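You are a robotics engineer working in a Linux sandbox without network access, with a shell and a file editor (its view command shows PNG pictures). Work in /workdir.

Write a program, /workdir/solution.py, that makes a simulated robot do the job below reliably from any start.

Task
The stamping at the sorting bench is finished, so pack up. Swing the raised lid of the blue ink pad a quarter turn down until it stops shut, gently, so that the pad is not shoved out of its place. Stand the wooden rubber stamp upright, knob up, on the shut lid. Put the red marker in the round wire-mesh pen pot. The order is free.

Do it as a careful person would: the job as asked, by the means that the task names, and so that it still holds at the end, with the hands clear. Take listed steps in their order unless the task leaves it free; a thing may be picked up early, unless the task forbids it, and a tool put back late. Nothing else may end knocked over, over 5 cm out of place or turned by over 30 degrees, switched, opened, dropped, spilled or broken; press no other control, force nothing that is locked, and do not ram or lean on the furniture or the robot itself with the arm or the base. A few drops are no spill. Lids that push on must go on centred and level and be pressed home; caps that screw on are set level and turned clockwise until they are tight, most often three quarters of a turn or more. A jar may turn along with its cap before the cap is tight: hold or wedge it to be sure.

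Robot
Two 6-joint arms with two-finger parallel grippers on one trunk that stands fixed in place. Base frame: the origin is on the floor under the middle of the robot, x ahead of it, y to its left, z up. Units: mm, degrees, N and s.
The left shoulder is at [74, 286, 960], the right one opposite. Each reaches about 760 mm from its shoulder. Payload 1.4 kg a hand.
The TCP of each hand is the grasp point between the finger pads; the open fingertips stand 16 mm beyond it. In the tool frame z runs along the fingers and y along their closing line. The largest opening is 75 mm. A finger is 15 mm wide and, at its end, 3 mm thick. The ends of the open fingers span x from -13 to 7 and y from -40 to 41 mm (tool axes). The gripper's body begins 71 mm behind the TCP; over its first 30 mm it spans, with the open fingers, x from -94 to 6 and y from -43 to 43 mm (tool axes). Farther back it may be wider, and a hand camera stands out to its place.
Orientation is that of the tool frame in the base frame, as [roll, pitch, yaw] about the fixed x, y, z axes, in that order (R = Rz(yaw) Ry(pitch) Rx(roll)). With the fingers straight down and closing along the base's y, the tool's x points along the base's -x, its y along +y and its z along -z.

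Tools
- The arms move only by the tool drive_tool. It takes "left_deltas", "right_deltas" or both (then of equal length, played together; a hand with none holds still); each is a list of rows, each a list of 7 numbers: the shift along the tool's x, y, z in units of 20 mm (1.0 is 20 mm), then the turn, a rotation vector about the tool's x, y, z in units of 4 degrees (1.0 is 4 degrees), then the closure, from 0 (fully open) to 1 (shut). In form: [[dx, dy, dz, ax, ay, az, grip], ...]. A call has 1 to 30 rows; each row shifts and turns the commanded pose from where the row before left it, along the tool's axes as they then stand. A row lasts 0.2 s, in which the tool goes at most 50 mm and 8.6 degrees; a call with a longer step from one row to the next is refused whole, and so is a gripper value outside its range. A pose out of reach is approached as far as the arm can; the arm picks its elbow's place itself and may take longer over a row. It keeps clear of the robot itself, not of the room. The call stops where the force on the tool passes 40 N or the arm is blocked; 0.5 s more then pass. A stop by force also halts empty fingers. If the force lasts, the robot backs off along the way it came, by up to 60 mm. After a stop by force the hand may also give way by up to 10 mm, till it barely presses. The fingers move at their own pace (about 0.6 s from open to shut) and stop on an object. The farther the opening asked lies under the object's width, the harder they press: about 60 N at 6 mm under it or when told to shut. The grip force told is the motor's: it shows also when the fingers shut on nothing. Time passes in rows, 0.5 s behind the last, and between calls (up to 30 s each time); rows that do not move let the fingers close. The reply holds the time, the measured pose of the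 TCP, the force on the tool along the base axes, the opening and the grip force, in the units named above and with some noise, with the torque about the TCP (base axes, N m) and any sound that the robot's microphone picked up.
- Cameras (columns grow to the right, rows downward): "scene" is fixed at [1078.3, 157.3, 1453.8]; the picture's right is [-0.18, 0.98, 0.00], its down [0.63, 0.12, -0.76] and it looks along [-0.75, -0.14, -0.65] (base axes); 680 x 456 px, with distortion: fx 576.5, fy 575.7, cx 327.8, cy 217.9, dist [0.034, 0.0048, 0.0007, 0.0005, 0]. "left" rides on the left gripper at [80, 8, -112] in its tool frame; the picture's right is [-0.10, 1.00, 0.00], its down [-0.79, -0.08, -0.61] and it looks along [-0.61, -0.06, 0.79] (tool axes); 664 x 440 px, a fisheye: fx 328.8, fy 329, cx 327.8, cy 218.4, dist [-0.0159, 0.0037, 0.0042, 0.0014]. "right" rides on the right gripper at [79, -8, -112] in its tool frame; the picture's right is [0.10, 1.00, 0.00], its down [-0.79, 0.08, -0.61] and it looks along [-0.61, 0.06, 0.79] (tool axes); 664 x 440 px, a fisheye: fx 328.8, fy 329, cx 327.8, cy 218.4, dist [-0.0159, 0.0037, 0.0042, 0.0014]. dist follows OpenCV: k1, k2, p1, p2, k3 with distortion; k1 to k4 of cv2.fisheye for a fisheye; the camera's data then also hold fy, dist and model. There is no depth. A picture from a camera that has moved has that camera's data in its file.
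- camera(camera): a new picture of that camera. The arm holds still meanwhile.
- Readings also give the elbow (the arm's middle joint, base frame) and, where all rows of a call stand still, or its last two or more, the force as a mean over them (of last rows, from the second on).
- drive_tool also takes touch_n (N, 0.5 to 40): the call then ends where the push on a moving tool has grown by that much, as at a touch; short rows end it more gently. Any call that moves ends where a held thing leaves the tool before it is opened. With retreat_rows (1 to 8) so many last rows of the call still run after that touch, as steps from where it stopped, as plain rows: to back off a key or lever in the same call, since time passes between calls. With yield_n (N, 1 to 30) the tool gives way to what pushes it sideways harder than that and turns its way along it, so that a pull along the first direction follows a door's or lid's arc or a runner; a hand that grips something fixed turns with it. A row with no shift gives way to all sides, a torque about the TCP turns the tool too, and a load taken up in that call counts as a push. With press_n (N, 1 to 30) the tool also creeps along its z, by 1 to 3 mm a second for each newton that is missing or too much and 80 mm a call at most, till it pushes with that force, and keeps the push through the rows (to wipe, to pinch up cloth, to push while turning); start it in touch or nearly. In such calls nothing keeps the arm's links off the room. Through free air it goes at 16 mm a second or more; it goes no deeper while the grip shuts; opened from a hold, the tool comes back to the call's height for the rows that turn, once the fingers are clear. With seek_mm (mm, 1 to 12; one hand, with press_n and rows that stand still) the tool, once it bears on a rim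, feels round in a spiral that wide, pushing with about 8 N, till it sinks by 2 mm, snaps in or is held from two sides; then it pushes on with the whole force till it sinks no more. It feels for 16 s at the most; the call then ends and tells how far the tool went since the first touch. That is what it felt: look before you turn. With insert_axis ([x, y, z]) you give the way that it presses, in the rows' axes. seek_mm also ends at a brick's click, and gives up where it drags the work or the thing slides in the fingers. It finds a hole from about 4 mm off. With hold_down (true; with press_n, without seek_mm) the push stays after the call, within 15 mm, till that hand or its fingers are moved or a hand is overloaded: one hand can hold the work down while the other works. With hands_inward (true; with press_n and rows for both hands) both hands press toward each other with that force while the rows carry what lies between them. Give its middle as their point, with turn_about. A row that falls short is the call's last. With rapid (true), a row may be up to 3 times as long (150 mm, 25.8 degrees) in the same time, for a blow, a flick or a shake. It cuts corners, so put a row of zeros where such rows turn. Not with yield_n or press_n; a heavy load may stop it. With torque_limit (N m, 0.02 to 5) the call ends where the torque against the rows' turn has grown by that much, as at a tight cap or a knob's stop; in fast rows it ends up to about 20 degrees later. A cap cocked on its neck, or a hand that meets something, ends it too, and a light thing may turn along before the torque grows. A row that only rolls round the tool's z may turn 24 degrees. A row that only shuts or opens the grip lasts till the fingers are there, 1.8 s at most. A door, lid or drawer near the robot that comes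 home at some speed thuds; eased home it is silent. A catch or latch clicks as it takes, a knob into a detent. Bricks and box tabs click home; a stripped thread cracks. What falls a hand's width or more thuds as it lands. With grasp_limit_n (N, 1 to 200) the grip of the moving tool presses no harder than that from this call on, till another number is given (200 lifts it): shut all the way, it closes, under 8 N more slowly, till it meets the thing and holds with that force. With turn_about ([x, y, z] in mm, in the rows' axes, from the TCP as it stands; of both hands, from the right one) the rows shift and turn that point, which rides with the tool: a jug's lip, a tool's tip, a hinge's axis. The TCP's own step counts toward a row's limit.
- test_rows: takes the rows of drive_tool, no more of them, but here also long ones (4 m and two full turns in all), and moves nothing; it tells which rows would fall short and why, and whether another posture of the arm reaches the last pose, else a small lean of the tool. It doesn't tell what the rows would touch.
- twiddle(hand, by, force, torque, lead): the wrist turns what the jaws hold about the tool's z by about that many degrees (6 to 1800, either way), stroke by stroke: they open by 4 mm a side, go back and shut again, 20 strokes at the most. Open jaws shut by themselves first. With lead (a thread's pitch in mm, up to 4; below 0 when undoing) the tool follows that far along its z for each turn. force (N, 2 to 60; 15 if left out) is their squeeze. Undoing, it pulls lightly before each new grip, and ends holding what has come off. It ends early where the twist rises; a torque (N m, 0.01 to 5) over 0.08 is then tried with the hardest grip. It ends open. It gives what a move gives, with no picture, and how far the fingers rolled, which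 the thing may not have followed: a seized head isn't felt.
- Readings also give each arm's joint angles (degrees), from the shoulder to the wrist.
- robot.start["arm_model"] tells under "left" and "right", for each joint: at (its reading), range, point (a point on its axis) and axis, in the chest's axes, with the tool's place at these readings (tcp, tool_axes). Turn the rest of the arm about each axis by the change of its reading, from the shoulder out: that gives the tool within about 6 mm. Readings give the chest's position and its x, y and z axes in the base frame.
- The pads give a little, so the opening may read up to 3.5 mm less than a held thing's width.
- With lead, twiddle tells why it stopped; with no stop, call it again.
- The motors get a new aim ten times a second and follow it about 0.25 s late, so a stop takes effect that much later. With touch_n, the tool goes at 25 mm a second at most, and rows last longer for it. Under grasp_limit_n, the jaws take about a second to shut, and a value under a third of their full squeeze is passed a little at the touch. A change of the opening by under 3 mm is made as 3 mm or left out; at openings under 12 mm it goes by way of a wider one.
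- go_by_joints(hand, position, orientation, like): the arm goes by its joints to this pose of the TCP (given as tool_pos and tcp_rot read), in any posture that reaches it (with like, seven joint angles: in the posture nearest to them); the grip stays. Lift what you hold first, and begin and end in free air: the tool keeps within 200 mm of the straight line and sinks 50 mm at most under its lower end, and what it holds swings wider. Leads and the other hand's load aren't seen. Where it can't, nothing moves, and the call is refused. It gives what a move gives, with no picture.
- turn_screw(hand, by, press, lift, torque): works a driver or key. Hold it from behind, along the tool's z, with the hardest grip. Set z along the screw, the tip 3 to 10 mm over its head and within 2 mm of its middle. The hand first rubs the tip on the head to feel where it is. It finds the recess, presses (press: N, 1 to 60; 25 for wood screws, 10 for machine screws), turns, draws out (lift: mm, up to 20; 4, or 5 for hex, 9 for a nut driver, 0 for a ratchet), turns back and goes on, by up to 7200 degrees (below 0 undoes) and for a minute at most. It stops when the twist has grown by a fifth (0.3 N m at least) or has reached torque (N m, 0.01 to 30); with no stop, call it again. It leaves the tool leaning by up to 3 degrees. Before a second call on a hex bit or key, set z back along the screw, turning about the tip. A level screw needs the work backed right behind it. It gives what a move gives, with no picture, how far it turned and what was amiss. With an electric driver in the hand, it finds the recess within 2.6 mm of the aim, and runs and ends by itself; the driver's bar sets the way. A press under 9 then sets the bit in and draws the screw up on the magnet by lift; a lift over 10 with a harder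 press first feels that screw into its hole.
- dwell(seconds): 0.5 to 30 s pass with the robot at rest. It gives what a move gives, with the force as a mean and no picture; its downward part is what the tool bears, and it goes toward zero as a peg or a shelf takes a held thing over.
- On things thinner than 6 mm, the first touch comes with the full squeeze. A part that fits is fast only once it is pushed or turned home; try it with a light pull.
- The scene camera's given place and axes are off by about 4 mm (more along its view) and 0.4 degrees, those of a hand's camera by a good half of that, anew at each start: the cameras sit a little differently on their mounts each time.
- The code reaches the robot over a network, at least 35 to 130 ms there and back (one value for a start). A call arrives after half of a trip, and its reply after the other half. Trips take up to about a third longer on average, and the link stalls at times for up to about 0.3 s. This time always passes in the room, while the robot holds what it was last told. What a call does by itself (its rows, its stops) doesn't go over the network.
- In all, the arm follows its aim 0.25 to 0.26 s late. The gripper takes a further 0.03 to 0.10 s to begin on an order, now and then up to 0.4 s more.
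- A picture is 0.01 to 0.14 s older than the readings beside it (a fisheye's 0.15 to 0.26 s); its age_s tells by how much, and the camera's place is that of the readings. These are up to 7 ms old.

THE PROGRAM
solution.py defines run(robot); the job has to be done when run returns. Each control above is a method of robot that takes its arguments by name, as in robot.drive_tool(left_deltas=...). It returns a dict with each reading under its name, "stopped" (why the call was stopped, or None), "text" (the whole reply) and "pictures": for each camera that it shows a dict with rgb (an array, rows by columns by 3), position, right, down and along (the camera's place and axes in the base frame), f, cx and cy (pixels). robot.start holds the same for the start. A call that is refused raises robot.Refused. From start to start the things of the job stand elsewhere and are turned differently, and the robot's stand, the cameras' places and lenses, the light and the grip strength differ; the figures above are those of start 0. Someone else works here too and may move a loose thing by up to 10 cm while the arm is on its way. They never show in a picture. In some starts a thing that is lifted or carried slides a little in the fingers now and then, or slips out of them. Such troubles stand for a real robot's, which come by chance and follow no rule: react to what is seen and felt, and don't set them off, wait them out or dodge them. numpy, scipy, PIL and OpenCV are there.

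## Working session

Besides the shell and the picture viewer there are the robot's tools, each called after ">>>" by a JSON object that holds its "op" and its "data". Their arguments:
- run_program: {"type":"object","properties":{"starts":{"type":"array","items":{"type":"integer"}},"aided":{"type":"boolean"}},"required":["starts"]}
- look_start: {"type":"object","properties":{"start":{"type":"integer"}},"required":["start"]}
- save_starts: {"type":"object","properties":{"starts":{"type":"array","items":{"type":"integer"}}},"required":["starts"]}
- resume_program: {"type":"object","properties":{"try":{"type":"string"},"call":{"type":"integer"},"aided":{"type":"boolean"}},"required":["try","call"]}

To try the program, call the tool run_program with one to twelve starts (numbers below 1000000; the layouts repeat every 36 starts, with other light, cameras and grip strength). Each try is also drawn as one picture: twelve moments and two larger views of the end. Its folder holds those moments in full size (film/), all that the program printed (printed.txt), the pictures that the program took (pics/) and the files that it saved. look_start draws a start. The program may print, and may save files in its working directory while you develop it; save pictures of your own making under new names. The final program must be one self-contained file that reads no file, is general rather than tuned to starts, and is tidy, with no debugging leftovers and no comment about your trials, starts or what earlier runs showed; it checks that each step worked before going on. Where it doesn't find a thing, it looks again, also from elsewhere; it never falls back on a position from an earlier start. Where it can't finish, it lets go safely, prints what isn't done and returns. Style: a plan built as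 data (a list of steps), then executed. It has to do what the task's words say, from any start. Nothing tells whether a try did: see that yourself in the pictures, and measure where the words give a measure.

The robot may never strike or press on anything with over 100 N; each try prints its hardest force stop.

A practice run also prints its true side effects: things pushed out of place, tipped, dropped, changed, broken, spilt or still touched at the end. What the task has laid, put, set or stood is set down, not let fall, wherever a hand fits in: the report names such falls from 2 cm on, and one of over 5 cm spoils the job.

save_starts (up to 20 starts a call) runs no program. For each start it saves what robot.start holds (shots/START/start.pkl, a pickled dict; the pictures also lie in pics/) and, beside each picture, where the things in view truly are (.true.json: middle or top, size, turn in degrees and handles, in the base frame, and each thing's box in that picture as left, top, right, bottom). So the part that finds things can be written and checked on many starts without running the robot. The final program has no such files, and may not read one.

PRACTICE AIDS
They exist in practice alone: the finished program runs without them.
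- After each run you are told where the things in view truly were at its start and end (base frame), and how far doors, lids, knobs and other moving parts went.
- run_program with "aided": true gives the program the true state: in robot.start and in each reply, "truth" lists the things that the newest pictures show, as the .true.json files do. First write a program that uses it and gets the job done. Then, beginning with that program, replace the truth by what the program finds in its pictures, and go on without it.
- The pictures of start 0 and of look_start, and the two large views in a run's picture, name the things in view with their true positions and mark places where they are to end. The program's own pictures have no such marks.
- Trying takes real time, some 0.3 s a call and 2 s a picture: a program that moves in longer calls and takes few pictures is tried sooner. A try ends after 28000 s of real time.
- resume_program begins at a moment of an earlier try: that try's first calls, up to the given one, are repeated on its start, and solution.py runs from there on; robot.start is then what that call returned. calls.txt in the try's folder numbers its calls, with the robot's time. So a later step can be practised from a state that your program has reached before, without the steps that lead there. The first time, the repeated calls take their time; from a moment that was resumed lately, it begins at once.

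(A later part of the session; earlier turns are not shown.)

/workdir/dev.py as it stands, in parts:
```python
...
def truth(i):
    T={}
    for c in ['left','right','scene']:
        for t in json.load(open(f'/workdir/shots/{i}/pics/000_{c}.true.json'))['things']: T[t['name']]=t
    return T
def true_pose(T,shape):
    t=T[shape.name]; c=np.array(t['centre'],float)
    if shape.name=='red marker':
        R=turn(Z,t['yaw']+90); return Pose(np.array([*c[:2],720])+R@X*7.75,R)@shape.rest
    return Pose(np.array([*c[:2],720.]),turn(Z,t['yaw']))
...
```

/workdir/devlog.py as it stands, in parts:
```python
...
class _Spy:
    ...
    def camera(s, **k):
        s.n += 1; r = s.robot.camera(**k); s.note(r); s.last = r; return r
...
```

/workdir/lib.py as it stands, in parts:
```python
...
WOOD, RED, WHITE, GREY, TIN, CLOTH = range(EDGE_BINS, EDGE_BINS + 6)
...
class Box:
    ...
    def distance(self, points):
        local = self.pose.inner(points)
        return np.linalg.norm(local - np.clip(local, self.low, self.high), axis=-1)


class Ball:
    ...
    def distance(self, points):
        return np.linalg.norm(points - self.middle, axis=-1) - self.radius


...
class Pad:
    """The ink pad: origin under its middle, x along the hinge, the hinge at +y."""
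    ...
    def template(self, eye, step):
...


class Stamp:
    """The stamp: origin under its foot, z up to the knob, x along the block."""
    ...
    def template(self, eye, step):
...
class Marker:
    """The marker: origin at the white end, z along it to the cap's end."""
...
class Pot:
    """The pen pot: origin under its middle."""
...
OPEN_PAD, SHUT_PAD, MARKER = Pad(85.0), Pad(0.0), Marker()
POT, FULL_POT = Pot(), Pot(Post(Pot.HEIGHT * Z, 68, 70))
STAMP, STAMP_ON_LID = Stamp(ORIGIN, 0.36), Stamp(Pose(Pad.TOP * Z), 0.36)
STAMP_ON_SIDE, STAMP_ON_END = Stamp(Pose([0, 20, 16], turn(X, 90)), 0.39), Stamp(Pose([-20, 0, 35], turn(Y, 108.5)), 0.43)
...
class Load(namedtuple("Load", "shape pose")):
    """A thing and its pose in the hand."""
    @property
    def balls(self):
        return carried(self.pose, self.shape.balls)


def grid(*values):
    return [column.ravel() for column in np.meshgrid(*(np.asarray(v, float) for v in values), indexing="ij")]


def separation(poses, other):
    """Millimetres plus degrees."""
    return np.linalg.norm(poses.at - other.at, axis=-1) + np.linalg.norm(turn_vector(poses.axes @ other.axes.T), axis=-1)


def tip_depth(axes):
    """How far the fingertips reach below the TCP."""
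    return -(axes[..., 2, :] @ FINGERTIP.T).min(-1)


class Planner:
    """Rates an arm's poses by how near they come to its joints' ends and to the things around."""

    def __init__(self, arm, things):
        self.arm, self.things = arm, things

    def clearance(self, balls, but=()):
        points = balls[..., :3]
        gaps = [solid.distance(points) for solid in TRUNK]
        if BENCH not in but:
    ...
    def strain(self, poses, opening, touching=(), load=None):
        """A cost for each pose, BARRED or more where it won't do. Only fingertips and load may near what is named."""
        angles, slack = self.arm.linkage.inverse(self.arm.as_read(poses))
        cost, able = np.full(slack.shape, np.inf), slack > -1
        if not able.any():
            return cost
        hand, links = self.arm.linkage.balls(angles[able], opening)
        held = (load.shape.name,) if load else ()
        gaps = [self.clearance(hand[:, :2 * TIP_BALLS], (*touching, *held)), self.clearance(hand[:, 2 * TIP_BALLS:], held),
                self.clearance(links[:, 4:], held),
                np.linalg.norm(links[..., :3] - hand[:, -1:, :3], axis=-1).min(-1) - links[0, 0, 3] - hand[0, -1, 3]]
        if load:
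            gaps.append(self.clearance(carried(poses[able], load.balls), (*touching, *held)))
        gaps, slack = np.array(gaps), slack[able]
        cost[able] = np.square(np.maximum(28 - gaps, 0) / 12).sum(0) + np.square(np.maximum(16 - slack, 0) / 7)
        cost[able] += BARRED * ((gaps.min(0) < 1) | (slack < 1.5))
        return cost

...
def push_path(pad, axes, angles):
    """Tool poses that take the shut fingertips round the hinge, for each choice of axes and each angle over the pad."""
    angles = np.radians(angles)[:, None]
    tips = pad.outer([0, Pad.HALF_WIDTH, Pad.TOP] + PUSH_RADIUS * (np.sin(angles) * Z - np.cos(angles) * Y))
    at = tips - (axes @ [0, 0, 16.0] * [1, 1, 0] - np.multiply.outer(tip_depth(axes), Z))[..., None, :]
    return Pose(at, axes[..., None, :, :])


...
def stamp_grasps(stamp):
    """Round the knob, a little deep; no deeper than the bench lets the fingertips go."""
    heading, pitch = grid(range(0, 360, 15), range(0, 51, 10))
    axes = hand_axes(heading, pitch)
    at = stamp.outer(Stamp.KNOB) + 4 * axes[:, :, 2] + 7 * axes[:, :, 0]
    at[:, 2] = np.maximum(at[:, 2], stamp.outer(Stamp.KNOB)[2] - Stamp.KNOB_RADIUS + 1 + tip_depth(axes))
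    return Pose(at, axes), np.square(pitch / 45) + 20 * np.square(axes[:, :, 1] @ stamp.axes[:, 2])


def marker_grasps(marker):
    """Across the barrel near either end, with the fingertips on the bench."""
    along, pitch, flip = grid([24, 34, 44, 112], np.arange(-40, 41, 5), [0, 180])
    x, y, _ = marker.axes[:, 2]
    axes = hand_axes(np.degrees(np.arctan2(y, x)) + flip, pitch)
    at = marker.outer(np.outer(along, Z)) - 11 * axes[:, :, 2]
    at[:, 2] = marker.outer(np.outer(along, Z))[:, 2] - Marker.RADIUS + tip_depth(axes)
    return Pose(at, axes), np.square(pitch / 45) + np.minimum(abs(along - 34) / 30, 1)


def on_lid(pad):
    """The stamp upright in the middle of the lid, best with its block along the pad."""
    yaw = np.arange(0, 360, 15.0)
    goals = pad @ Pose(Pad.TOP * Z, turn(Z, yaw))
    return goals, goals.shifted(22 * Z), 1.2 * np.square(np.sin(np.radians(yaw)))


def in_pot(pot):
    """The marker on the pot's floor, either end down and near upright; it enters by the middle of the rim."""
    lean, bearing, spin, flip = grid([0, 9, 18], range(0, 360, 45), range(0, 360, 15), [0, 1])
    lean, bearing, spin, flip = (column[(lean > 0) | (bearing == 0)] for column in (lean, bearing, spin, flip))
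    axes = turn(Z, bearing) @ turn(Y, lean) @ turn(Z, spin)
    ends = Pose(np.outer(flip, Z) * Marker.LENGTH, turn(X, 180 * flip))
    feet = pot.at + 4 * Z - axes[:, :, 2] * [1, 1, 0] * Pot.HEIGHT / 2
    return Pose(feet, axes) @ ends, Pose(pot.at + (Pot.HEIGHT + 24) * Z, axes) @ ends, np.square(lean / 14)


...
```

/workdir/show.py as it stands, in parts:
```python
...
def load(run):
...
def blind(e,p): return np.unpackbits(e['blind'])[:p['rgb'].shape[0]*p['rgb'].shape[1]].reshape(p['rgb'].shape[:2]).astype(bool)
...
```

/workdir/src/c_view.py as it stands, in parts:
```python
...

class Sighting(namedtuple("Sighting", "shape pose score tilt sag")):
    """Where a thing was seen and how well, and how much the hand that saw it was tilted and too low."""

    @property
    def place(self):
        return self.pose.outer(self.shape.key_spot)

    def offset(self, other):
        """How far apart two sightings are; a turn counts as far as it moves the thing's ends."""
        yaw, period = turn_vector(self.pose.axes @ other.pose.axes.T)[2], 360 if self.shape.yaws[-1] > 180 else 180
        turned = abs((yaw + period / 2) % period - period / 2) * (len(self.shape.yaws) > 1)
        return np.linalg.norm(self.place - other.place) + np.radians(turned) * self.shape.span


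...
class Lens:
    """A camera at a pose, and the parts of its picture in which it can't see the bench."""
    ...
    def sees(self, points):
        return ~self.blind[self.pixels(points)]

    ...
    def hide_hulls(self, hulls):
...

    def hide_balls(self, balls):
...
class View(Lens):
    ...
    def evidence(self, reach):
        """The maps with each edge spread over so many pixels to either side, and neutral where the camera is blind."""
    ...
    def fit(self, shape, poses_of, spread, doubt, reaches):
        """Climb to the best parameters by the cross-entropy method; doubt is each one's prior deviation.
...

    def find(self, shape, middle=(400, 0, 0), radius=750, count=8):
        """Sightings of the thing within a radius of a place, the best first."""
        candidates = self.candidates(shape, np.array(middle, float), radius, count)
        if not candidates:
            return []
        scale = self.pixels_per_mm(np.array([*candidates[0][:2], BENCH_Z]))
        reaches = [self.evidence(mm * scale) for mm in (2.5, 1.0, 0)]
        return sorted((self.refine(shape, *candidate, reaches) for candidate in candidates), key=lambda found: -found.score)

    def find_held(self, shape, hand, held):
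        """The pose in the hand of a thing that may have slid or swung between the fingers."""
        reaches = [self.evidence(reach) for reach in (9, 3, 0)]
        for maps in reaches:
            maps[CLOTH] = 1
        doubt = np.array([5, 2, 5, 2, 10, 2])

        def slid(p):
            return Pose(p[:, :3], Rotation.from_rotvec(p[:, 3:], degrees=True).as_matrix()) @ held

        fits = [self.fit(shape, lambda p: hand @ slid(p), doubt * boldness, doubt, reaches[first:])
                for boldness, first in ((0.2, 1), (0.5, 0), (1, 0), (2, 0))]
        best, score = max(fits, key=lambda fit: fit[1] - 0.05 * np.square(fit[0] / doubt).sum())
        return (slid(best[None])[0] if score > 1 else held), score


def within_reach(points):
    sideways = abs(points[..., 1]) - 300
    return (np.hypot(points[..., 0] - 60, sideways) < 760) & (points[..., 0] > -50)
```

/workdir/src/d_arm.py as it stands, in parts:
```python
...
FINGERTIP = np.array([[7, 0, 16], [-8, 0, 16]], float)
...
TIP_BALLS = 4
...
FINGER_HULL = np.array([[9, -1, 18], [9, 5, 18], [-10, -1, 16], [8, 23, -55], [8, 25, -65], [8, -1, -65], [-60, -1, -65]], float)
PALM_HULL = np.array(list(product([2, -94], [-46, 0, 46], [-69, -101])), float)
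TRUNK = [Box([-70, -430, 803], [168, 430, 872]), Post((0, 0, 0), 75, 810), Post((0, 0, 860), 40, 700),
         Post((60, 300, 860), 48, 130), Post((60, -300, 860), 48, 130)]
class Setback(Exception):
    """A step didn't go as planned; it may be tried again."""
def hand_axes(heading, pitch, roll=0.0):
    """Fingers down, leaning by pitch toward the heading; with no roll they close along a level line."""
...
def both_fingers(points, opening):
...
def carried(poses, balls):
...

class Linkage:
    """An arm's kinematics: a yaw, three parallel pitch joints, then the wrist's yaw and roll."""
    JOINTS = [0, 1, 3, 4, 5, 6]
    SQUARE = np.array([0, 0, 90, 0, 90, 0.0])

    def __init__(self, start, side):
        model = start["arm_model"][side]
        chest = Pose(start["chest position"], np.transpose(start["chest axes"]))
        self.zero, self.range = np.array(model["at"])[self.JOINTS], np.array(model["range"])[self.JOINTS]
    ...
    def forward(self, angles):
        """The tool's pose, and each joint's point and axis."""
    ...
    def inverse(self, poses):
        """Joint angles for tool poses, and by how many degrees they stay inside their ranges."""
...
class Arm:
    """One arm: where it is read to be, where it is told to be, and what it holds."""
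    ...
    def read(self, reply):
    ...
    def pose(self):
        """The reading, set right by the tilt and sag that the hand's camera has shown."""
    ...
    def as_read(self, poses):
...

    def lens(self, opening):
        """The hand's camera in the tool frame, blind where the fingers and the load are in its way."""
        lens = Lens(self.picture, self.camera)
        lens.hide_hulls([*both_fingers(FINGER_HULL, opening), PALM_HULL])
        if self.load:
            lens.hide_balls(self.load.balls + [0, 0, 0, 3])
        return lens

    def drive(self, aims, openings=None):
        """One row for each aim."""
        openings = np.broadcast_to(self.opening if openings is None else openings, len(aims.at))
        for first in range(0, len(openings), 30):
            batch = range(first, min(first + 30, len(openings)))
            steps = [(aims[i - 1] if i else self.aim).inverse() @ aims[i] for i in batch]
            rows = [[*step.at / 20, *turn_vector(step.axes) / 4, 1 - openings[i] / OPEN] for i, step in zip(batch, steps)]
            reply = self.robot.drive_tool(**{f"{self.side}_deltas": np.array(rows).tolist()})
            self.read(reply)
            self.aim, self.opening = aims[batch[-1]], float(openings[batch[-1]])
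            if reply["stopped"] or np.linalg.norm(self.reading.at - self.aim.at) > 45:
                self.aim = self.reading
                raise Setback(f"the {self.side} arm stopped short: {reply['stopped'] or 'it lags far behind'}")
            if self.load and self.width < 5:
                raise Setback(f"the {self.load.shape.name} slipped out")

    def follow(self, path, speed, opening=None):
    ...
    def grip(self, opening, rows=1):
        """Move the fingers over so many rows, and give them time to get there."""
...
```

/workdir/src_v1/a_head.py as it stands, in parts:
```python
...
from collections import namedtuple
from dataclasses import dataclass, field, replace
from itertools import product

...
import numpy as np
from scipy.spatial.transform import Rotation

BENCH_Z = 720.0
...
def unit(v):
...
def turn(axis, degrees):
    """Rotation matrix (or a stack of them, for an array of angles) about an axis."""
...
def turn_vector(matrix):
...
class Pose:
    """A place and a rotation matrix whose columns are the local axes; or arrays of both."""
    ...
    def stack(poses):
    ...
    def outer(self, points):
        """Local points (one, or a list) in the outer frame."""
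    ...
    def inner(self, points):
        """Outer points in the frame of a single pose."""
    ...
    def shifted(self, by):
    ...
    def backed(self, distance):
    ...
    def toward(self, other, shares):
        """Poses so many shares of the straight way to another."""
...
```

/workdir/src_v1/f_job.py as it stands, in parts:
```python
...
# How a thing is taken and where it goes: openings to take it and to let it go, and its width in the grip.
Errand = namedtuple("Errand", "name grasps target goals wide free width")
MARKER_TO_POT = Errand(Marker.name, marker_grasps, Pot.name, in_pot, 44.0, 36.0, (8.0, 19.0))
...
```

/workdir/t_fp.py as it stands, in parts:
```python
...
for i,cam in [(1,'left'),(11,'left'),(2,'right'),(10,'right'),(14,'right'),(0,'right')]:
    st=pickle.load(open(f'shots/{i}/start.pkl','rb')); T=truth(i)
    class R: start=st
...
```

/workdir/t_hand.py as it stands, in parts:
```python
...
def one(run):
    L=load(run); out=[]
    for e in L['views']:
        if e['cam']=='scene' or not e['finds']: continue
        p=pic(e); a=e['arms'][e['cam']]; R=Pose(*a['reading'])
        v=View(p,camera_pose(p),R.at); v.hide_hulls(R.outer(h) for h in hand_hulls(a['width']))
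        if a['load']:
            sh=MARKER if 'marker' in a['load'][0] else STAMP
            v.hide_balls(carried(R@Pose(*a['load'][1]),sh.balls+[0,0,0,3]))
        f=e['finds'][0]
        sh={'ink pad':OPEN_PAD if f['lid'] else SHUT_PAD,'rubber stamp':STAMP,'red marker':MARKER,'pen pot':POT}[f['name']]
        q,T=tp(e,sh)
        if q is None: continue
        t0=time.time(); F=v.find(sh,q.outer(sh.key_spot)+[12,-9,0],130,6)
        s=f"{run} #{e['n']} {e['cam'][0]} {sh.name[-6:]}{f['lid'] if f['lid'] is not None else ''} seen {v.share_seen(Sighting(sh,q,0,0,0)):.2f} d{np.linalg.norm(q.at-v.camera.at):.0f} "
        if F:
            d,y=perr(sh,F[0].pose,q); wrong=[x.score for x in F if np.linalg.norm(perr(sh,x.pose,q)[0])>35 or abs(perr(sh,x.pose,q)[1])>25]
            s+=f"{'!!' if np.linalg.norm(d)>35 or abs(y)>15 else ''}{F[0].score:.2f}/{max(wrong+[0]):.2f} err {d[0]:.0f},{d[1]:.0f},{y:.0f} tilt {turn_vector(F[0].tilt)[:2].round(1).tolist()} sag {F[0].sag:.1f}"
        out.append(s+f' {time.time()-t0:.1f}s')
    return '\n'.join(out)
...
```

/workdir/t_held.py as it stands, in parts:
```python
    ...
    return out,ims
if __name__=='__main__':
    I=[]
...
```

```bash
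cd /workdir && export OMP_NUM_THREADS=1 OPENBLAS_NUM_THREADS=1 && python - <<'E'
s=open('src/a_head.py').read()
s=s.replace("from dataclasses import dataclass, field, replace\n","")
s=s.replace("from scipy.spatial.transform import Rotation\n","from scipy.spatial import ConvexHull\nfrom scipy.spatial.transform import Rotation\n")
open('src/a_head.py','w').write(s)

s=open('src/c_view.py').read()
s=s.replace('''class Sighting(namedtuple("Sighting", "shape pose score tilt sag")):''','''class Sighting(namedtuple("Sighting", "shape pose score tilt sag", defaults=(1.0, np.eye(3), 0.0))):''')
s=s.replace('''    def find(self, shape, middle=(400, 0, 0), radius=750, count=8):
        """Sightings of the thing within a radius of a place, the best first."""
        candidates = self.candidates(shape, np.array(middle, float), radius, count)
''','''    def find(self, shape, middle, radius):
        """Sightings of the thing within a radius of a place, the best first."""
        candidates = self.candidates(shape, np.array(middle, float), radius, 6 if radius < 200 else 9)
''')
i=s.index('    def find_held('); j=s.index('def within_reach')
s=s[:i]+'''    def find_again(self, old, shapes):
        """The best sighting near an earlier one, or None. It takes less to believe that the thing has stayed."""
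        found = [(new, new.offset(old) < 25) for shape in shapes for new in self.find(shape, old.place, 130)]
        found = [(new.score + 0.15 * stayed, new) for new, stayed in found if new.score > (0.65 if stayed else 1)]
        return max(found, key=lambda rated: rated[0], default=(0, None))[1]

    def find_held(self, shape, hand, grasped):
        """The pose in the hand of a thing that may have slid or swung between the fingers since it was grasped."""
        reaches = [self.evidence(reach) for reach in (9, 3, 0)]
        for maps in reaches:
            maps[CLOTH] = 1
        doubt = np.array([4, 2, 5, 2, 10, 2])

        def slid(p):
            return Pose(p[:, :3], Rotation.from_rotvec(p[:, 3:], degrees=True).as_matrix()) @ grasped

        unmoved = self.fit(shape, lambda p: hand @ slid(p), np.ones(6), np.full(6, 2), reaches[1:])[1]
        fits = [self.fit(shape, lambda p: hand @ slid(p), doubt * boldness, doubt, reaches) for boldness in (0.5, 1, 2)]
        score, best = max(((score - 0.04 * np.square(p / doubt).sum(), p) for p, score in fits), key=lambda fit: fit[0])
        return slid(best[None])[0] if score > max(unmoved + 0.25, 0.9) else grasped


'''+s[j:]
open('src/c_view.py','w').write(s)

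s=open('src/d_arm.py').read()
s=s.replace('''    def lens(self, opening):
        """The hand's camera in the tool frame, blind where the fingers and the load are in its way."""
        lens = Lens(self.picture, self.camera)
        lens.hide_hulls([*both_fingers(FINGER_HULL, opening), PALM_HULL])
        if self.load:
            lens.hide_balls(self.load.balls + [0, 0, 0, 3])
        return lens
''','''    def balls(self):
        balls = self.linkage.balls(self.angles, self.width)
        return np.vstack([*balls, carried(self.pose, self.load.balls)] if self.load else balls)

    def lens(self, opening, load=None):
        """The hand's camera in the tool frame, blind where the fingers and a load are in its way."""
        lens = Lens(self.picture, self.camera)
        lens.hide_hulls([*both_fingers(FINGER_HULL, opening), PALM_HULL])
        if load:
            lens.hide_balls(load.balls + [0, 0, 0, 2])
        return lens
''')
s=s.replace('''            if reply["stopped"] or np.linalg.norm(self.reading.at - self.aim.at) > 45:
                self.aim = self.reading
                raise Setback(f"the {self.side} arm stopped short: {reply['stopped'] or 'it lags far behind'}")
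            if self.load and self.width < 5:
                raise Setback(f"the {self.load.shape.name} slipped out")
''','''            trouble = reply["stopped"]
            if self.load and self.width < 5:
                trouble, self.load = f"the {self.load.shape.name} slipped out", None
            elif np.linalg.norm(self.reading.at - self.aim.at) > 45:
                trouble = trouble or "it lags far behind"
            if trouble:
                self.aim = self.reading
                raise Setback(f"the {self.side} arm stopped short: {trouble}")
''')
s=s.replace('''class Linkage:''','''class Load(namedtuple("Load", "origin grasped pose")):
    """A thing in the hand: where it lay, its pose in the hand when it was grasped, and now."""

    @property
    def shape(self):
        return self.origin.shape

    @property
    def balls(self):
        return carried(self.pose, self.shape.balls)


class Linkage:''')
open('src/d_arm.py','w').write(s)
E
cat > src/e_plan.py <<'E'


# ---------------------------------------------------------------- planning

BENCH, BARRED = "bench", 1000.0
CLUTTER_HEIGHT, PUSH_RADIUS = 70.0, 52.0


class Things(dict):
    """The last sighting of each thing, by name."""

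    def __missing__(self, name):
        raise Setback(f"the {name} was not found")


def grid(*values):
    return [column.ravel() for column in np.meshgrid(*(np.asarray(v, float) for v in values), indexing="ij")]


def separation(poses, other):
    """Millimetres plus degrees."""
    return np.linalg.norm(poses.at - other.at, axis=-1) + np.linalg.norm(turn_vector(poses.axes @ other.axes.T), axis=-1)


def heading_of(direction):
    return np.degrees(np.arctan2(direction[1], direction[0]))


def tip_depth(axes):
    """How far the fingertips reach below the TCP."""
    return -(axes[..., 2, :] @ FINGERTIP.T).min(-1)


def cheapest(plans, what):
    """The first item of each plan is its cost."""
    plan = min(plans, key=lambda plan: plan[0], default=[np.inf])
    if plan[0] >= BARRED:
        raise Setback(f"there is no free way to {what}")
    return plan[1:]


class Planner:
    """Rates an arm's poses by how near they come to its joints' ends and to the things around."""

    def __init__(self, arm, things):
        self.arm, self.things = arm, things
        corners = [thing.place + (thing.shape.span + 40) * turn(Z, range(0, 360, 45)) @ X for thing in things.values()]
        self.work_area = ConvexHull(np.vstack([*corners, X + 450 * Y, X - 450 * Y, 250 * X])[:, :2]).equations

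    def clearance(self, balls, but=()):
        points = balls[..., :3]
        gaps = [solid.distance(points) for solid in TRUNK]
        if BENCH not in but:
            gaps.append(points[..., 2] - BENCH_Z)
        for name, thing in self.things.items():
            if name not in but:
                gaps += [solid.distance(thing.pose.inner(points)) for solid in thing.shape.solids]
        return (np.min(gaps, axis=0) - balls[..., 3]).min(-1)

    def trespass(self, balls):
        """How deep balls dip into the clutter that may stand beyond the things of the job."""
        outside = (balls[..., :2] @ self.work_area[:, :2].T + self.work_area[:, 2]).max(-1)
        return np.maximum(np.minimum(outside, BENCH_Z + CLUTTER_HEIGHT - balls[..., 2]) + balls[..., 3], 0).max(-1)

    def strain(self, poses, opening, touching=(), load=None):
        """A cost for each pose, BARRED or more where it won't do. Only fingertips and load may near what is named."""
        angles, slack = self.arm.linkage.inverse(self.arm.as_read(poses))
        cost, able = np.full(slack.shape, np.inf), slack > -1
        if not able.any():
            return cost
        hand, links = self.arm.linkage.balls(angles[able], opening)
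        held = (load.shape.name,) if load else ()
        gaps = [self.clearance(hand[:, :2 * TIP_BALLS], (*touching, *held)), self.clearance(hand[:, 2 * TIP_BALLS:], held),
                self.clearance(links[:, 4:], held),
                np.linalg.norm(links[..., :3] - hand[:, -1:, :3], axis=-1).min(-1) - links[0, 0, 3] - hand[0, -1, 3]]
        if load:
            gaps.append(self.clearance(carried(poses[able], load.balls), (*touching, *held)))
        gaps, slack = np.array(gaps), slack[able]
        cost[able] = np.square(np.maximum(28 - gaps, 0) / 12).sum(0) + np.square(np.maximum(16 - slack, 0) / 7)
        cost[able] += np.square(self.trespass(hand) / 15) + BARRED * ((gaps.min(0) < 1) | (slack < 1.5))
        return cost

    def route(self, end, opening):
        """A fine path to a pose: straight or by the joints, as low as is safe."""
        start, linkage, shares = self.arm.pose, self.arm.linkage, np.linspace(0, 1, 25)
        options = []
        for lift, by_joints in product((0, 25, 50, 80, 120, 170), (False, True)):
            level = min(start.at[2], end.at[2]) + lift
            a, b = (pose.shifted(max(level - pose.at[2], 0) * Z) for pose in (start, end))
            ends = linkage.inverse(Pose.stack([a, b]))[0]
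            across = linkage.forward(ends[0] + np.outer(shares, ends[1] - ends[0]))[0] if by_joints else a.toward(b, shares)
            legs = [start.toward(a, shares[:-1:4]), across, b.toward(end, shares[4::4])]
            path = Pose(np.vstack([leg.at for leg in legs]), np.vstack([leg.axes for leg in legs]))
            costs = self.strain(path, opening, (), self.arm.load)
            gone, left = (separation(path, pose) for pose in (start, end))
            excess = costs - np.maximum(min(costs[0], 2 * BARRED) * (gone < 90), min(costs[-1], 2 * BARRED) * (left < 12))
            if abs(np.diff(linkage.inverse(path)[0], axis=0)).max() < 25:
                options.append((2 * excess.max() + lift / 30 + 0.4 * by_joints, path))
        return cheapest(options, f"move the {self.arm.side} hand")[0]

    def vantage(self, near, thing, opening):
        """The cost and the pose, close to the one given and with its axes, from which the hand sees a thing best."""
        x, y, z = grid(np.arange(-140, 141, 20), np.arange(-140, 141, 20), np.arange(0, 121, 20))
        poses, lens = near.shifted(np.column_stack([x, y, z])), self.arm.lens(opening, self.arm.load)
        lens.blind = cv2.dilate(lens.blind.astype(np.uint8), np.ones((31, 31))) > 0
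        outline = thing.shape.template(thing.pose.inner((near @ lens.camera).at), 12).points
        points = poses.inverse().outer(thing.pose.outer(outline))
        sight = lens.camera.inner(points.mean(1))
        cost = 8 * (1 - lens.sees(points).mean(1)) + (np.hypot(x, y) + z) / 100 + 3 * (1 - unit(sight)[:, 2])
        cost += np.maximum(185 - np.linalg.norm(sight, axis=1), 0) / 25 + np.linalg.norm(poses.at - self.arm.pose.at, axis=1) / 500
        best = np.argsort(cost)[:400]
        cost = cost[best] + self.strain(poses[best], opening, (), self.arm.load)
        return cost.min(), poses[best[cost.argmin()]]

    def push(self):
        """The cost and the tool's axes of the best way to swing the lid shut."""
        pad = self.things[Pad.name]
        swing, pitch, roll = grid(range(-60, 61, 20), range(0, 51, 10), range(-90, 91, 30))
        axes = hand_axes(heading_of(pad.place - self.arm.base) + swing, pitch, roll)
        path = push_path(pad.pose, axes, np.linspace(OPEN_PAD.lid_angle + 42, 0, 6))
        lying = Planner(self.arm, {**self.things, Pad.name: pad._replace(shape=SHUT_PAD)})
        cost = lying.strain(path, 0, (Pad.name, BENCH)).max(1) + self.strain(path[:, 0], 0, (Pad.name,))
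        cost += self.strain(path[:, 0].shifted(50 * Z), 0)
        flanks = np.array([[7, 0, -36], [-34, 0, -36], [0, 12, -36], [0, -12, -36]]) @ np.swapaxes(axes, 1, 2)
        overhang = np.max(flanks @ -pad.pose.axes[:, 1] / np.maximum(flanks[..., 2], 1), axis=1)
        cost += 1.5 * np.square(np.maximum(overhang, 0)) + np.square(pitch / 45) + np.square(swing / 120) + np.square(roll / 120)
        return cost.min(), axes[cost.argmin()]

    def set_down(self, errand, load):
        """The cost and the number of the best of an errand's goals for a load."""
        goals, entries, cost = errand.goals(self.things)
        hands = goals @ load.pose.inverse()
        cost = cost + self.strain(entries @ load.pose.inverse(), errand.free, (errand.target,), load)
        able = cost < BARRED
        if able.any():
            cost[able] += self.strain(hands[able], errand.free, (errand.target, BENCH), load)
            cost[able] += self.strain(hands[able].backed(45), errand.free, (errand.name,)) / 2
            cost[able] += np.linalg.norm(turn_vector(goals.axes[able] @ load.origin.pose.axes.T), axis=1) / 120
        return cost.min(), cost.argmin()

    def carry(self, errand):
        """The cost of the best way to run an errand, and the number of its grasp."""
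        thing = self.things[errand.name]
        grasps, cost = errand.grasps(thing.pose)
        cost = cost + self.strain(grasps, errand.wide, (errand.name, BENCH))
        cost += self.strain(grasps.shifted(45 * Z), errand.wide, (errand.name,))
        best = np.inf, 0
        for i in np.argsort(cost):
            if cost[i] >= min(best[0] - 1, BARRED):
                break
            held = grasps[i].inverse() @ thing.pose
            best = min(best, (cost[i] + self.set_down(errand, Load(thing, held, held))[0], i))
        return best


def push_path(pad, axes, angles):
    """Tool poses that take the shut fingertips round the hinge, for each choice of axes and each angle over the pad."""
    angles = np.radians(angles)[:, None]
    tips = pad.outer([0, Pad.HALF_WIDTH, Pad.TOP] + PUSH_RADIUS * (np.sin(angles) * Z - np.cos(angles) * Y))
    at = tips - (axes @ [0, 0, 16.0] * [1, 1, 0] - np.multiply.outer(tip_depth(axes), Z))[..., None, :]
    return Pose(at, axes[..., None, :, :])


# The choices for taking a thing: tool poses and a cost for each.

def stamp_grasps(stamp):
    """Round the knob, a little deep; no deeper than the bench lets the fingertips go."""
    heading, pitch = grid(range(0, 360, 15), range(-30, 61, 10))
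    axes, knob = hand_axes(heading, pitch), stamp.outer(Stamp.KNOB)
    at = knob + 4 * axes[:, :, 2] + 7 * axes[:, :, 0]
    at[:, 2] = np.maximum(at[:, 2], BENCH_Z + 1 + tip_depth(axes))
    return Pose(at, axes), np.square(pitch / 45) + (pitch < 0) + 20 * np.square(axes[:, :, 1] @ stamp.axes[:, 2])


def marker_grasps(marker):
    """Across the barrel near either end, with the fingertips on the bench."""
    along, pitch, flip = grid([24, 34, 44, 112], np.arange(-40, 41, 5), [0, 180])
    axes = hand_axes(heading_of(marker.axes[:, 2]) + flip, pitch)
    at = marker.outer(np.outer(along, Z)) - 11 * axes[:, :, 2]
    at[:, 2] = BENCH_Z + tip_depth(axes)
    return Pose(at, axes), np.square(pitch / 45) + np.minimum(abs(along - 34) / 30, 1)


# The choices for setting it down: its poses there, those from which it is lowered, and a cost for each.

def on_lid(things):
    """The stamp upright in the middle of the lid, best with its block along the pad."""
    yaw = np.arange(0, 360, 15.0)
    goals = things[Pad.name].pose @ Pose(Pad.TOP * Z, turn(Z, yaw))
    return goals, goals.shifted(25 * Z), 3 * np.square(np.sin(np.radians(yaw)))


def in_pot(things):
    """The marker on the pot's floor, either end down and near upright; it enters by the middle of the rim."""
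    lean, bearing, spin, flip = grid([0, 9, 18], range(0, 360, 45), range(0, 360, 15), [0, 1])
    lean, bearing, spin, flip = (column[(lean > 0) | (bearing == 0)] for column in (lean, bearing, spin, flip))
    pot, axes = things[Pot.name].pose.at, turn(Z, bearing) @ turn(Y, lean) @ turn(Z, spin)
    ends = Pose(np.outer(flip, Z) * Marker.LENGTH, turn(X, 180 * flip))
    feet = pot + 4 * Z - axes[:, :, 2] * [1, 1, 0] * Pot.HEIGHT / 2
    return Pose(feet, axes) @ ends, Pose(pot + (Pot.HEIGHT + 24) * Z, axes) @ ends, np.square(lean / 14)


def on_bench(things, origin, near):
    """A thing as it lay but shifted and turned, on the bench between the other things, best near a given place."""
    places = [origin.place] + [thing.place for name, thing in things.items() if name != origin.shape.name]
    spots = np.array([origin.place] + [(a + b + c) / 3 for a, b, c in combinations_with_replacement(places, 3)]) * [1, 1, 0]
    spot, yaw = grid(range(len(spots)), range(0, 360, 30))
    spots = spots[spot.astype(int)]
    goals = Pose(spots, turn(Z, yaw)) @ origin.pose.shifted(-origin.place * [1, 1, 0])
    return goals, goals.shifted(35 * Z), np.hypot(*(spots - near)[:, :2].T) / 50


# How a thing is taken and where it goes: the openings to take it and to let it go, and its width in the grip.
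Errand = namedtuple("Errand", "name grasps target goals wide free width")
MARKER_TO_POT = Errand(Marker.name, marker_grasps, Pot.name, in_pot, 44.0, 36.0, (8.0, 19.0))
STAMP_TO_LID = Errand(Stamp.name, stamp_grasps, Pad.name, on_lid, 66.0, 56.0, (24.0, 37.0))
E
sed -i 's/^from itertools import product/from itertools import combinations_with_replacement, product/' src/a_head.py
mv src/f_job.py f_job_old.py; ./build.sh
cat > t_plan.py <<'E'
from dev import *
import multiprocessing as mp
class FakeRobot:
    def __init__(s,i): s.start=pickle.load(open(f'shots/{i}/start.pkl','rb'))
def world(i):
    T=truth(i); return Things({s.name:Sighting(s,true_pose(T,s)) for s in [OPEN_PAD,STAMP,MARKER,POT]})
def desc(a,p):
    q,sl=a.linkage.inverse(p); return f"{q.round().astype(int).tolist()} tilt {np.degrees(np.arccos(-p.axes[2,2])):.0f}".replace(', ',',')
def one(i):
    r=FakeRobot(i); W=world(i); s=f'{i}: '; t0=time.time()
    A=[Arm(r,h) for h in ('left','right')]
    s+='push '+' '.join(f'{Planner(a,W).push()[0]:.1f}' for a in A)
    W[Pad.name]=W[Pad.name]._replace(shape=SHUT_PAD)
    for E in (MARKER_TO_POT,STAMP_TO_LID):
        P=[(*Planner(a,W).carry(E),a) for a in A]
        s+=' | '+E.name[-6:]+' '+' '.join(f'{p[0]:.1f}' for p in P)
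        c,g,a=min(P,key=lambda p:p[0]); G=E.grasps(W[E.name].pose)[0][g]; h=G.inverse()@W[E.name].pose
        c,k=Planner(a,W).set_down(E,Load(W[E.name],h,h)); goals,_,gc=E.goals(W)
        s+=f' {desc(a,G)} > {desc(a,goals[k]@h.inverse())} gc{gc[k]:.1f}'
        if E is MARKER_TO_POT: del W[E.name]; W[Pot.name]=W[Pot.name]._replace(shape=FULL_POT)
    return s+f' {time.time()-t0:.1f}s'
if __name__=='__main__':
    with mp.Pool(2) as p:
        for s in p.imap(one,eval(sys.argv[1])): print(s,flush=True)
E
python t_plan.py "range(36)"
```

```text
0: push 0.5 0.3 | marker 1.5 1006.1 [31,56,82,16,105,27] tilt 30 > [27,44,104,51,148,-68] tilt 60 gc0.0 |  stamp inf 0.9 [12,66,49,65,90,-93] tilt 0 > [22,50,77,53,90,-42] tilt 0 gc0.0 0.4s
1: push 0.7 0.6 | marker 1.5 4.2 [35,62,69,24,107,32] tilt 30 > [-18,39,113,34,30,84] tilt 60 gc0.0 |  stamp 2.5 1.2 [14,35,106,36,80,-76] tilt 10 > [22,70,37,63,92,10] tilt 10 gc0.0 0.4s
2: push 1010.2 0.6 | marker 1.5 3.0 [31,56,82,16,105,27] tilt 30 > [-13,36,118,23,30,94] tilt 60 gc0.0 |  stamp inf 1.7 [-13,32,115,24,61,-71] tilt 30 > [28,73,35,47,106,29] tilt 30 gc0.2 0.3s
3: push 0.3 0.3 | marker 1.5 1006.2 [32,38,118,-2,105,28] tilt 30 > [-16,51,88,43,30,88] tilt 60 gc0.0 |  stamp 1.4 0.9 [37,43,93,44,90,52] tilt 0 > [31,59,60,61,90,91] tilt 0 gc0.0 0.5s
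4: push 1.2 0.2 | marker 1.5 1006.2 [38,42,109,4,108,34] tilt 30 > [-17,46,99,39,30,86] tilt 60 gc0.0 |  stamp 2.0 1.4 [15,20,134,27,90,-90] tilt 0 > [19,46,85,50,90,24] tilt 0 gc0.0 0.7s
5: push 0.3 0.3 | marker 2.2 1006.3 [34,49,93,16,104,31] tilt 25 > [-5,67,58,56,25,79] tilt 65 gc0.4 |  stamp 1.8 1.6 [28,31,115,25,72,-60] tilt 20 > [27,70,38,66,71,-71] tilt 20 gc0.8 0.6s
6: push 4.6 0.3 | marker 1.5 2.9 [38,42,109,4,108,34] tilt 30 > [-6,48,94,48,31,78] tilt 60 gc0.0 |  stamp 2.2 0.8 [14,32,113,35,90,-91] tilt 0 > [31,57,63,60,90,-39] tilt 0 gc0.0 0.5s
7: push 1.2 0.1 | marker 1.8 2.6 [46,45,108,-3,118,39] tilt 40 > [6,48,86,39,40,99] tilt 50 gc0.0 |  stamp 1.2 1.0 [33,26,124,30,90,-72] tilt 0 > [28,45,85,49,90,-20] tilt 0 gc0.0 0.3s
8: push 1.4 0.3 | marker 1.4 1.9 [34,48,97,10,106,30] tilt 30 > [-9,38,116,42,31,72] tilt 60 gc0.0 |  stamp 2.5 0.8 [12,23,129,29,90,-78] tilt 0 > [14,63,52,65,90,-46] tilt 0 gc0.0 0.4s
9: push 0.5 0.3 | marker 1.5 9.0 [32,38,118,-2,105,28] tilt 30 > [-27,38,116,46,32,67] tilt 60 gc0.0 |  stamp 1.5 1.1 [21,26,124,30,90,6] tilt 0 > [29,64,51,66,90,-51] tilt 0 gc0.0 0.6s
10: push 2.3 0.3 | marker 3.3 4.6 [38,81,32,38,110,32] tilt 35 > [-8,37,111,22,36,102] tilt 55 gc0.0 |  stamp 4.2 0.9 [8,31,116,15,83,-21] tilt 20 > [14,70,38,56,78,-36] tilt 20 gc0.0 0.2s
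11: push 0.5 0.2 | marker 1.5 8.7 [31,56,82,16,105,27] tilt 30 > [-27,42,108,49,32,68] tilt 60 gc0.0 |  stamp inf 0.9 [3,43,94,43,90,-57] tilt 0 > [23,65,49,67,90,-1] tilt 0 gc0.0 0.3s
12: push 4.4 0.4 | marker 1.4 1.7 [35,62,69,24,107,32] tilt 30 > [2,41,109,26,30,95] tilt 60 gc0.0 |  stamp inf 1.0 [-18,40,100,33,61,-76] tilt 30 > [16,70,41,48,69,-42] tilt 30 gc0.0 0.2s
13: push inf 1.0 | marker inf 1.5 [6,27,136,0,109,48] tilt 25 > [9,54,80,51,33,79] tilt 57 gc0.4 |  stamp inf 1.4 [-79,15,141,24,90,71] tilt 0 > [-47,15,136,30,90,20] tilt 0 gc0.0 0.5s
14: push inf 0.3 | marker 4.3 4.2 [45,61,71,26,111,41] tilt 30 > [35,55,77,39,30,100] tilt 60 gc0.0 |  stamp inf 1.2 [23,37,104,39,90,-7] tilt 0 > [9,67,45,69,90,-32] tilt 0 gc0.2 0.4s
15: push inf 0.1 | marker 2.2 1.5 [11,33,125,8,111,53] tilt 25 > [16,61,66,48,33,91] tilt 57 gc0.4 |  stamp inf 1.1 [-30,19,135,26,90,-75] tilt 0 > [-16,28,115,37,90,6] tilt 0 gc0.0 0.5s
16: push 1.3 0.3 | marker 1.4 2.5 [31,56,82,16,105,27] tilt 30 > [-9,48,95,52,31,73] tilt 60 gc0.0 |  stamp 1.8 0.8 [5,29,119,14,82,-24] tilt 20 > [19,61,56,43,89,-2] tilt 20 gc0.0 0.3s
17: push 0.5 0.3 | marker 1.8 1006.8 [28,44,106,4,104,25] tilt 30 > [23,51,89,28,149,-104] tilt 60 gc0.0 |  stamp 1.3 0.5 [38,47,86,47,90,53] tilt 0 > [20,56,66,58,90,37] tilt 0 gc0.0 0.5s
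18: push 2.1 0.1 | marker 1.4 1.5 [43,47,98,12,110,39] tilt 30 > [-3,31,129,26,30,84] tilt 60 gc0.0 |  stamp 1.8 0.6 [-5,26,124,30,90,-5] tilt 0 > [16,43,89,48,90,28] tilt 0 gc0.0 0.5s
19: push 0.5 0.3 | marker 1.4 1.8 [34,48,97,10,106,30] tilt 30 > [-4,31,129,28,30,81] tilt 60 gc0.0 |  stamp 2.0 0.7 [-11,22,130,28,90,94] tilt 0 > [16,53,71,56,90,94] tilt 0 gc0.0 0.4s
20: push inf 0.2 | marker inf 1.2 [6,27,136,0,109,48] tilt 25 > [11,59,77,53,25,80] tilt 65 gc0.0 |  stamp inf 1.2 [-56,17,138,25,90,-71] tilt 0 > [-35,19,129,32,90,28] tilt 0 gc0.0 0.2s
21: push 0.7 0.4 | marker 1.5 1006.2 [31,56,82,16,105,27] tilt 30 > [21,47,96,47,149,-79] tilt 60 gc0.0 |  stamp 3.9 1.4 [8,41,100,9,94,7] tilt 30 > [23,67,47,41,73,-31] tilt 30 gc0.0 0.3s
22: push 4.6 0.5 | marker 1.5 1006.1 [28,44,106,4,104,25] tilt 30 > [-16,47,96,39,30,88] tilt 60 gc0.0 |  stamp 1.5 1.5 [32,33,110,25,73,-57] tilt 20 > [32,69,41,54,101,32] tilt 20 gc0.0 0.4s
23: push inf 1.2 | marker 1.4 1.7 [35,62,69,24,107,32] tilt 30 > [4,39,113,22,30,98] tilt 60 gc0.0 |  stamp 4.2 0.9 [0,34,109,37,90,15] tilt 0 > [8,66,47,68,90,2] tilt 0 gc0.0 0.3s
24: push 0.8 0.7 | marker 1.5 1008.7 [28,65,62,26,104,25] tilt 30 > [-22,47,97,47,31,77] tilt 60 gc0.0 |  stamp 1.4 0.8 [14,32,114,14,90,-1] tilt 20 > [22,60,58,44,97,20] tilt 20 gc0.0 0.2s
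25: push inf 0.3 | marker 1.5 1006.0 [32,38,118,-2,105,28] tilt 30 > [-22,51,89,51,31,77] tilt 60 gc0.0 |  stamp 3.3 1.4 [2,18,136,26,90,62] tilt 0 > [10,57,64,59,90,92] tilt 0 gc0.7 0.5s
26: push 2.3 0.3 | marker 7.5 inf [30,64,62,50,92,29] tilt 5 > [15,41,116,27,22,91] tilt 68 gc1.7 |  stamp 1.5 1.5 [30,25,126,30,90,-90] tilt 0 > [34,67,44,69,90,-47] tilt 0 gc0.2 0.3s
27: push 0.7 0.3 | marker 1.9 3.3 [39,54,85,17,108,35] tilt 30 > [1,46,98,34,30,92] tilt 60 gc0.0 |  stamp 1.6 1.2 [30,28,121,32,90,-75] tilt 0 > [26,66,46,68,90,-102] tilt 0 gc0.2 0.4s
28: push inf 0.7 | marker 1.9 1006.2 [34,65,60,33,104,32] tilt 25 > [30,63,63,50,147,-89] tilt 57 gc0.4 |  stamp inf 1.8 [7,46,89,25,66,-49] tilt 30 > [1,69,42,46,71,-38] tilt 30 gc0.7 0.4s
29: push 1.2 0.3 | marker 3.2 7.5 [37,44,110,-8,113,30] tilt 40 > [-1,52,76,53,40,89] tilt 50 gc0.0 |  stamp 2.3 1.1 [20,32,113,35,90,5] tilt 0 > [14,47,82,51,90,-69] tilt 0 gc0.0 0.2s
30: push 0.8 1.9 | marker 3.0 3.0 [41,78,33,57,100,40] tilt 15 > [35,77,42,49,24,101] tilt 66 gc0.4 |  stamp 1.4 0.9 [36,29,119,17,77,-38] tilt 20 > [20,71,36,61,74,-50] tilt 20 gc0.2 0.4s
31: push inf 0.6 | marker 1.6 1005.8 [34,48,97,10,106,30] tilt 30 > [25,40,110,22,150,-99] tilt 60 gc0.0 |  stamp 4.3 1.0 [10,31,115,34,90,-35] tilt 0 > [16,59,60,61,90,-84] tilt 0 gc0.0 0.5s
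32: push 0.8 0.6 | marker 1.5 6.6 [34,48,97,10,106,30] tilt 30 > [-12,44,102,29,30,96] tilt 60 gc0.0 |  stamp 2.7 1.3 [-8,16,139,18,71,-67] tilt 20 > [24,67,44,53,101,34] tilt 20 gc0.0 0.5s
33: push 1.1 0.3 | marker 1.4 6.6 [39,54,86,17,108,35] tilt 30 > [-2,54,82,47,30,87] tilt 60 gc0.0 |  stamp inf 0.8 [-1,38,102,40,90,-46] tilt 0 > [23,51,75,54,90,11] tilt 0 gc0.0 0.5s
34: push 0.5 0.3 | marker 5.3 inf [22,76,38,65,90,22] tilt 0 > [9,15,150,-11,20,-63] tilt 72 gc1.7 |  stamp 1.8 0.7 [16,44,91,44,90,-59] tilt 0 > [37,57,63,60,90,-13] tilt 0 gc0.0 0.4s
35: push 0.3 1.3 | marker 1.7 4.2 [32,38,118,-2,105,28] tilt 30 > [-12,42,107,26,30,96] tilt 60 gc0.0 |  stamp 2.2 1.2 [12,39,100,42,80,-93] tilt 10 > [31,72,34,65,90,3] tilt 10 gc0.0 0.4s
```

```bash
cd /workdir && export OMP_NUM_THREADS=1 OPENBLAS_NUM_THREADS=1 && cat > t_plan2.py <<'E'
from t_plan import *
def free(W,name):
    s=W[name]; pts=s.pose.outer(s.shape.template(s.pose.inner(np.array([400,0,1500.])),6).points)
    return all(min(sol.distance(o.pose.inner(pts)).min() for sol in o.shape.solids)>10 for n,o in W.items() if n!=name)
def moved(W,name,rng,shape=None,yaw=0,r=100):
    for _ in range(99):
        s=W[name]; a=rng.uniform(0,360); d=turn(Z,a)@X*rng.uniform(0.3*r,r); p=s.place*[1,1,0]
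        pose=Pose(p+d,turn(Z,rng.uniform(-yaw,yaw)))@s.pose.shifted(-p)
        V=Things(W); V[name]=Sighting(shape or s.shape,pose@shape.rest if shape else pose)
        if free(V,name) and (V[name].place[0]>290 or s.place[0]<290): return V
    return W
def one(i):
    r=FakeRobot(i); W0=world(i); rng=np.random.default_rng(i); out={}
    A=[Arm(r,h) for h in ('left','right')]
    W1=Things(W0); W1[Pad.name]=W0[Pad.name]._replace(shape=SHUT_PAD)
    W2=Things(W1); del W2[Marker.name]; W2[Pot.name]=W2[Pot.name]._replace(shape=FULL_POT)
    best=lambda W,E: min(Planner(a,W).carry(E)[0] for a in A)
    for k in range(4):
        W=moved(W0,Pad.name,rng,yaw=20); out.setdefault('push',[]).append(min(Planner(a,W).push()[0] for a in A))
        out.setdefault('pot',[]).append(best(moved(W1,Pot.name,rng),MARKER_TO_POT))
        out.setdefault('marker',[]).append(best(moved(W1,Marker.name,rng,yaw=25),MARKER_TO_POT))
        out.setdefault('marker any',[]).append(best(moved(W1,Marker.name,rng,yaw=180,r=150),MARKER_TO_POT))
        out.setdefault('stamp',[]).append(best(moved(W2,Stamp.name,rng,yaw=25),STAMP_TO_LID))
        out.setdefault('pad',[]).append(best(moved(W2,Pad.name,rng,yaw=25),STAMP_TO_LID))
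        out.setdefault('side',[]).append(best(moved(W2,Stamp.name,rng,STAMP_ON_SIDE,180),STAMP_TO_LID))
        out.setdefault('end',[]).append(best(moved(W2,Stamp.name,rng,STAMP_ON_END,180),STAMP_TO_LID))
    return out
if __name__=='__main__':
    with mp.Pool(2) as p: R=p.map(one,range(36))
    for k in R[0]:
        c=np.array([r[k] for r in R]); print(k,f'median {np.median(c):.1f} >10: {np.mean(c>10):.2f} barred {np.mean(c>=1000):.2f}',np.flatnonzero((c>=1000).any(1)))
E
time python t_plan2.py
```

```text
push median 0.3 >10: 0.01 barred 0.01 [13]
pot median 1.5 >10: 0.03 barred 0.03 [12 23 32]
marker median 1.6 >10: 0.10 barred 0.06 [ 1 12 16 23 24 26 28]
marker any median 2.4 >10: 0.15 barred 0.14 [ 0  3  5  6  7  8 10 11 16 21 23 24 27 28 29 30]
stamp median 1.1 >10: 0.01 barred 0.01 [20]
pad median 1.2 >10: 0.01 barred 0.01 [13]
side median 5.8 >10: 0.27 barred 0.01 [15]
end median 20.1 >10: 0.81 barred 0.37 [ 1  2  4  5  6  7  8  9 11 12 13 14 15 17 18 19 20 21 23 24 25 26 27 28
 30 31 32 34 35]
real	1m22.715s
user	2m32.940s
sys	0m0.663s
```

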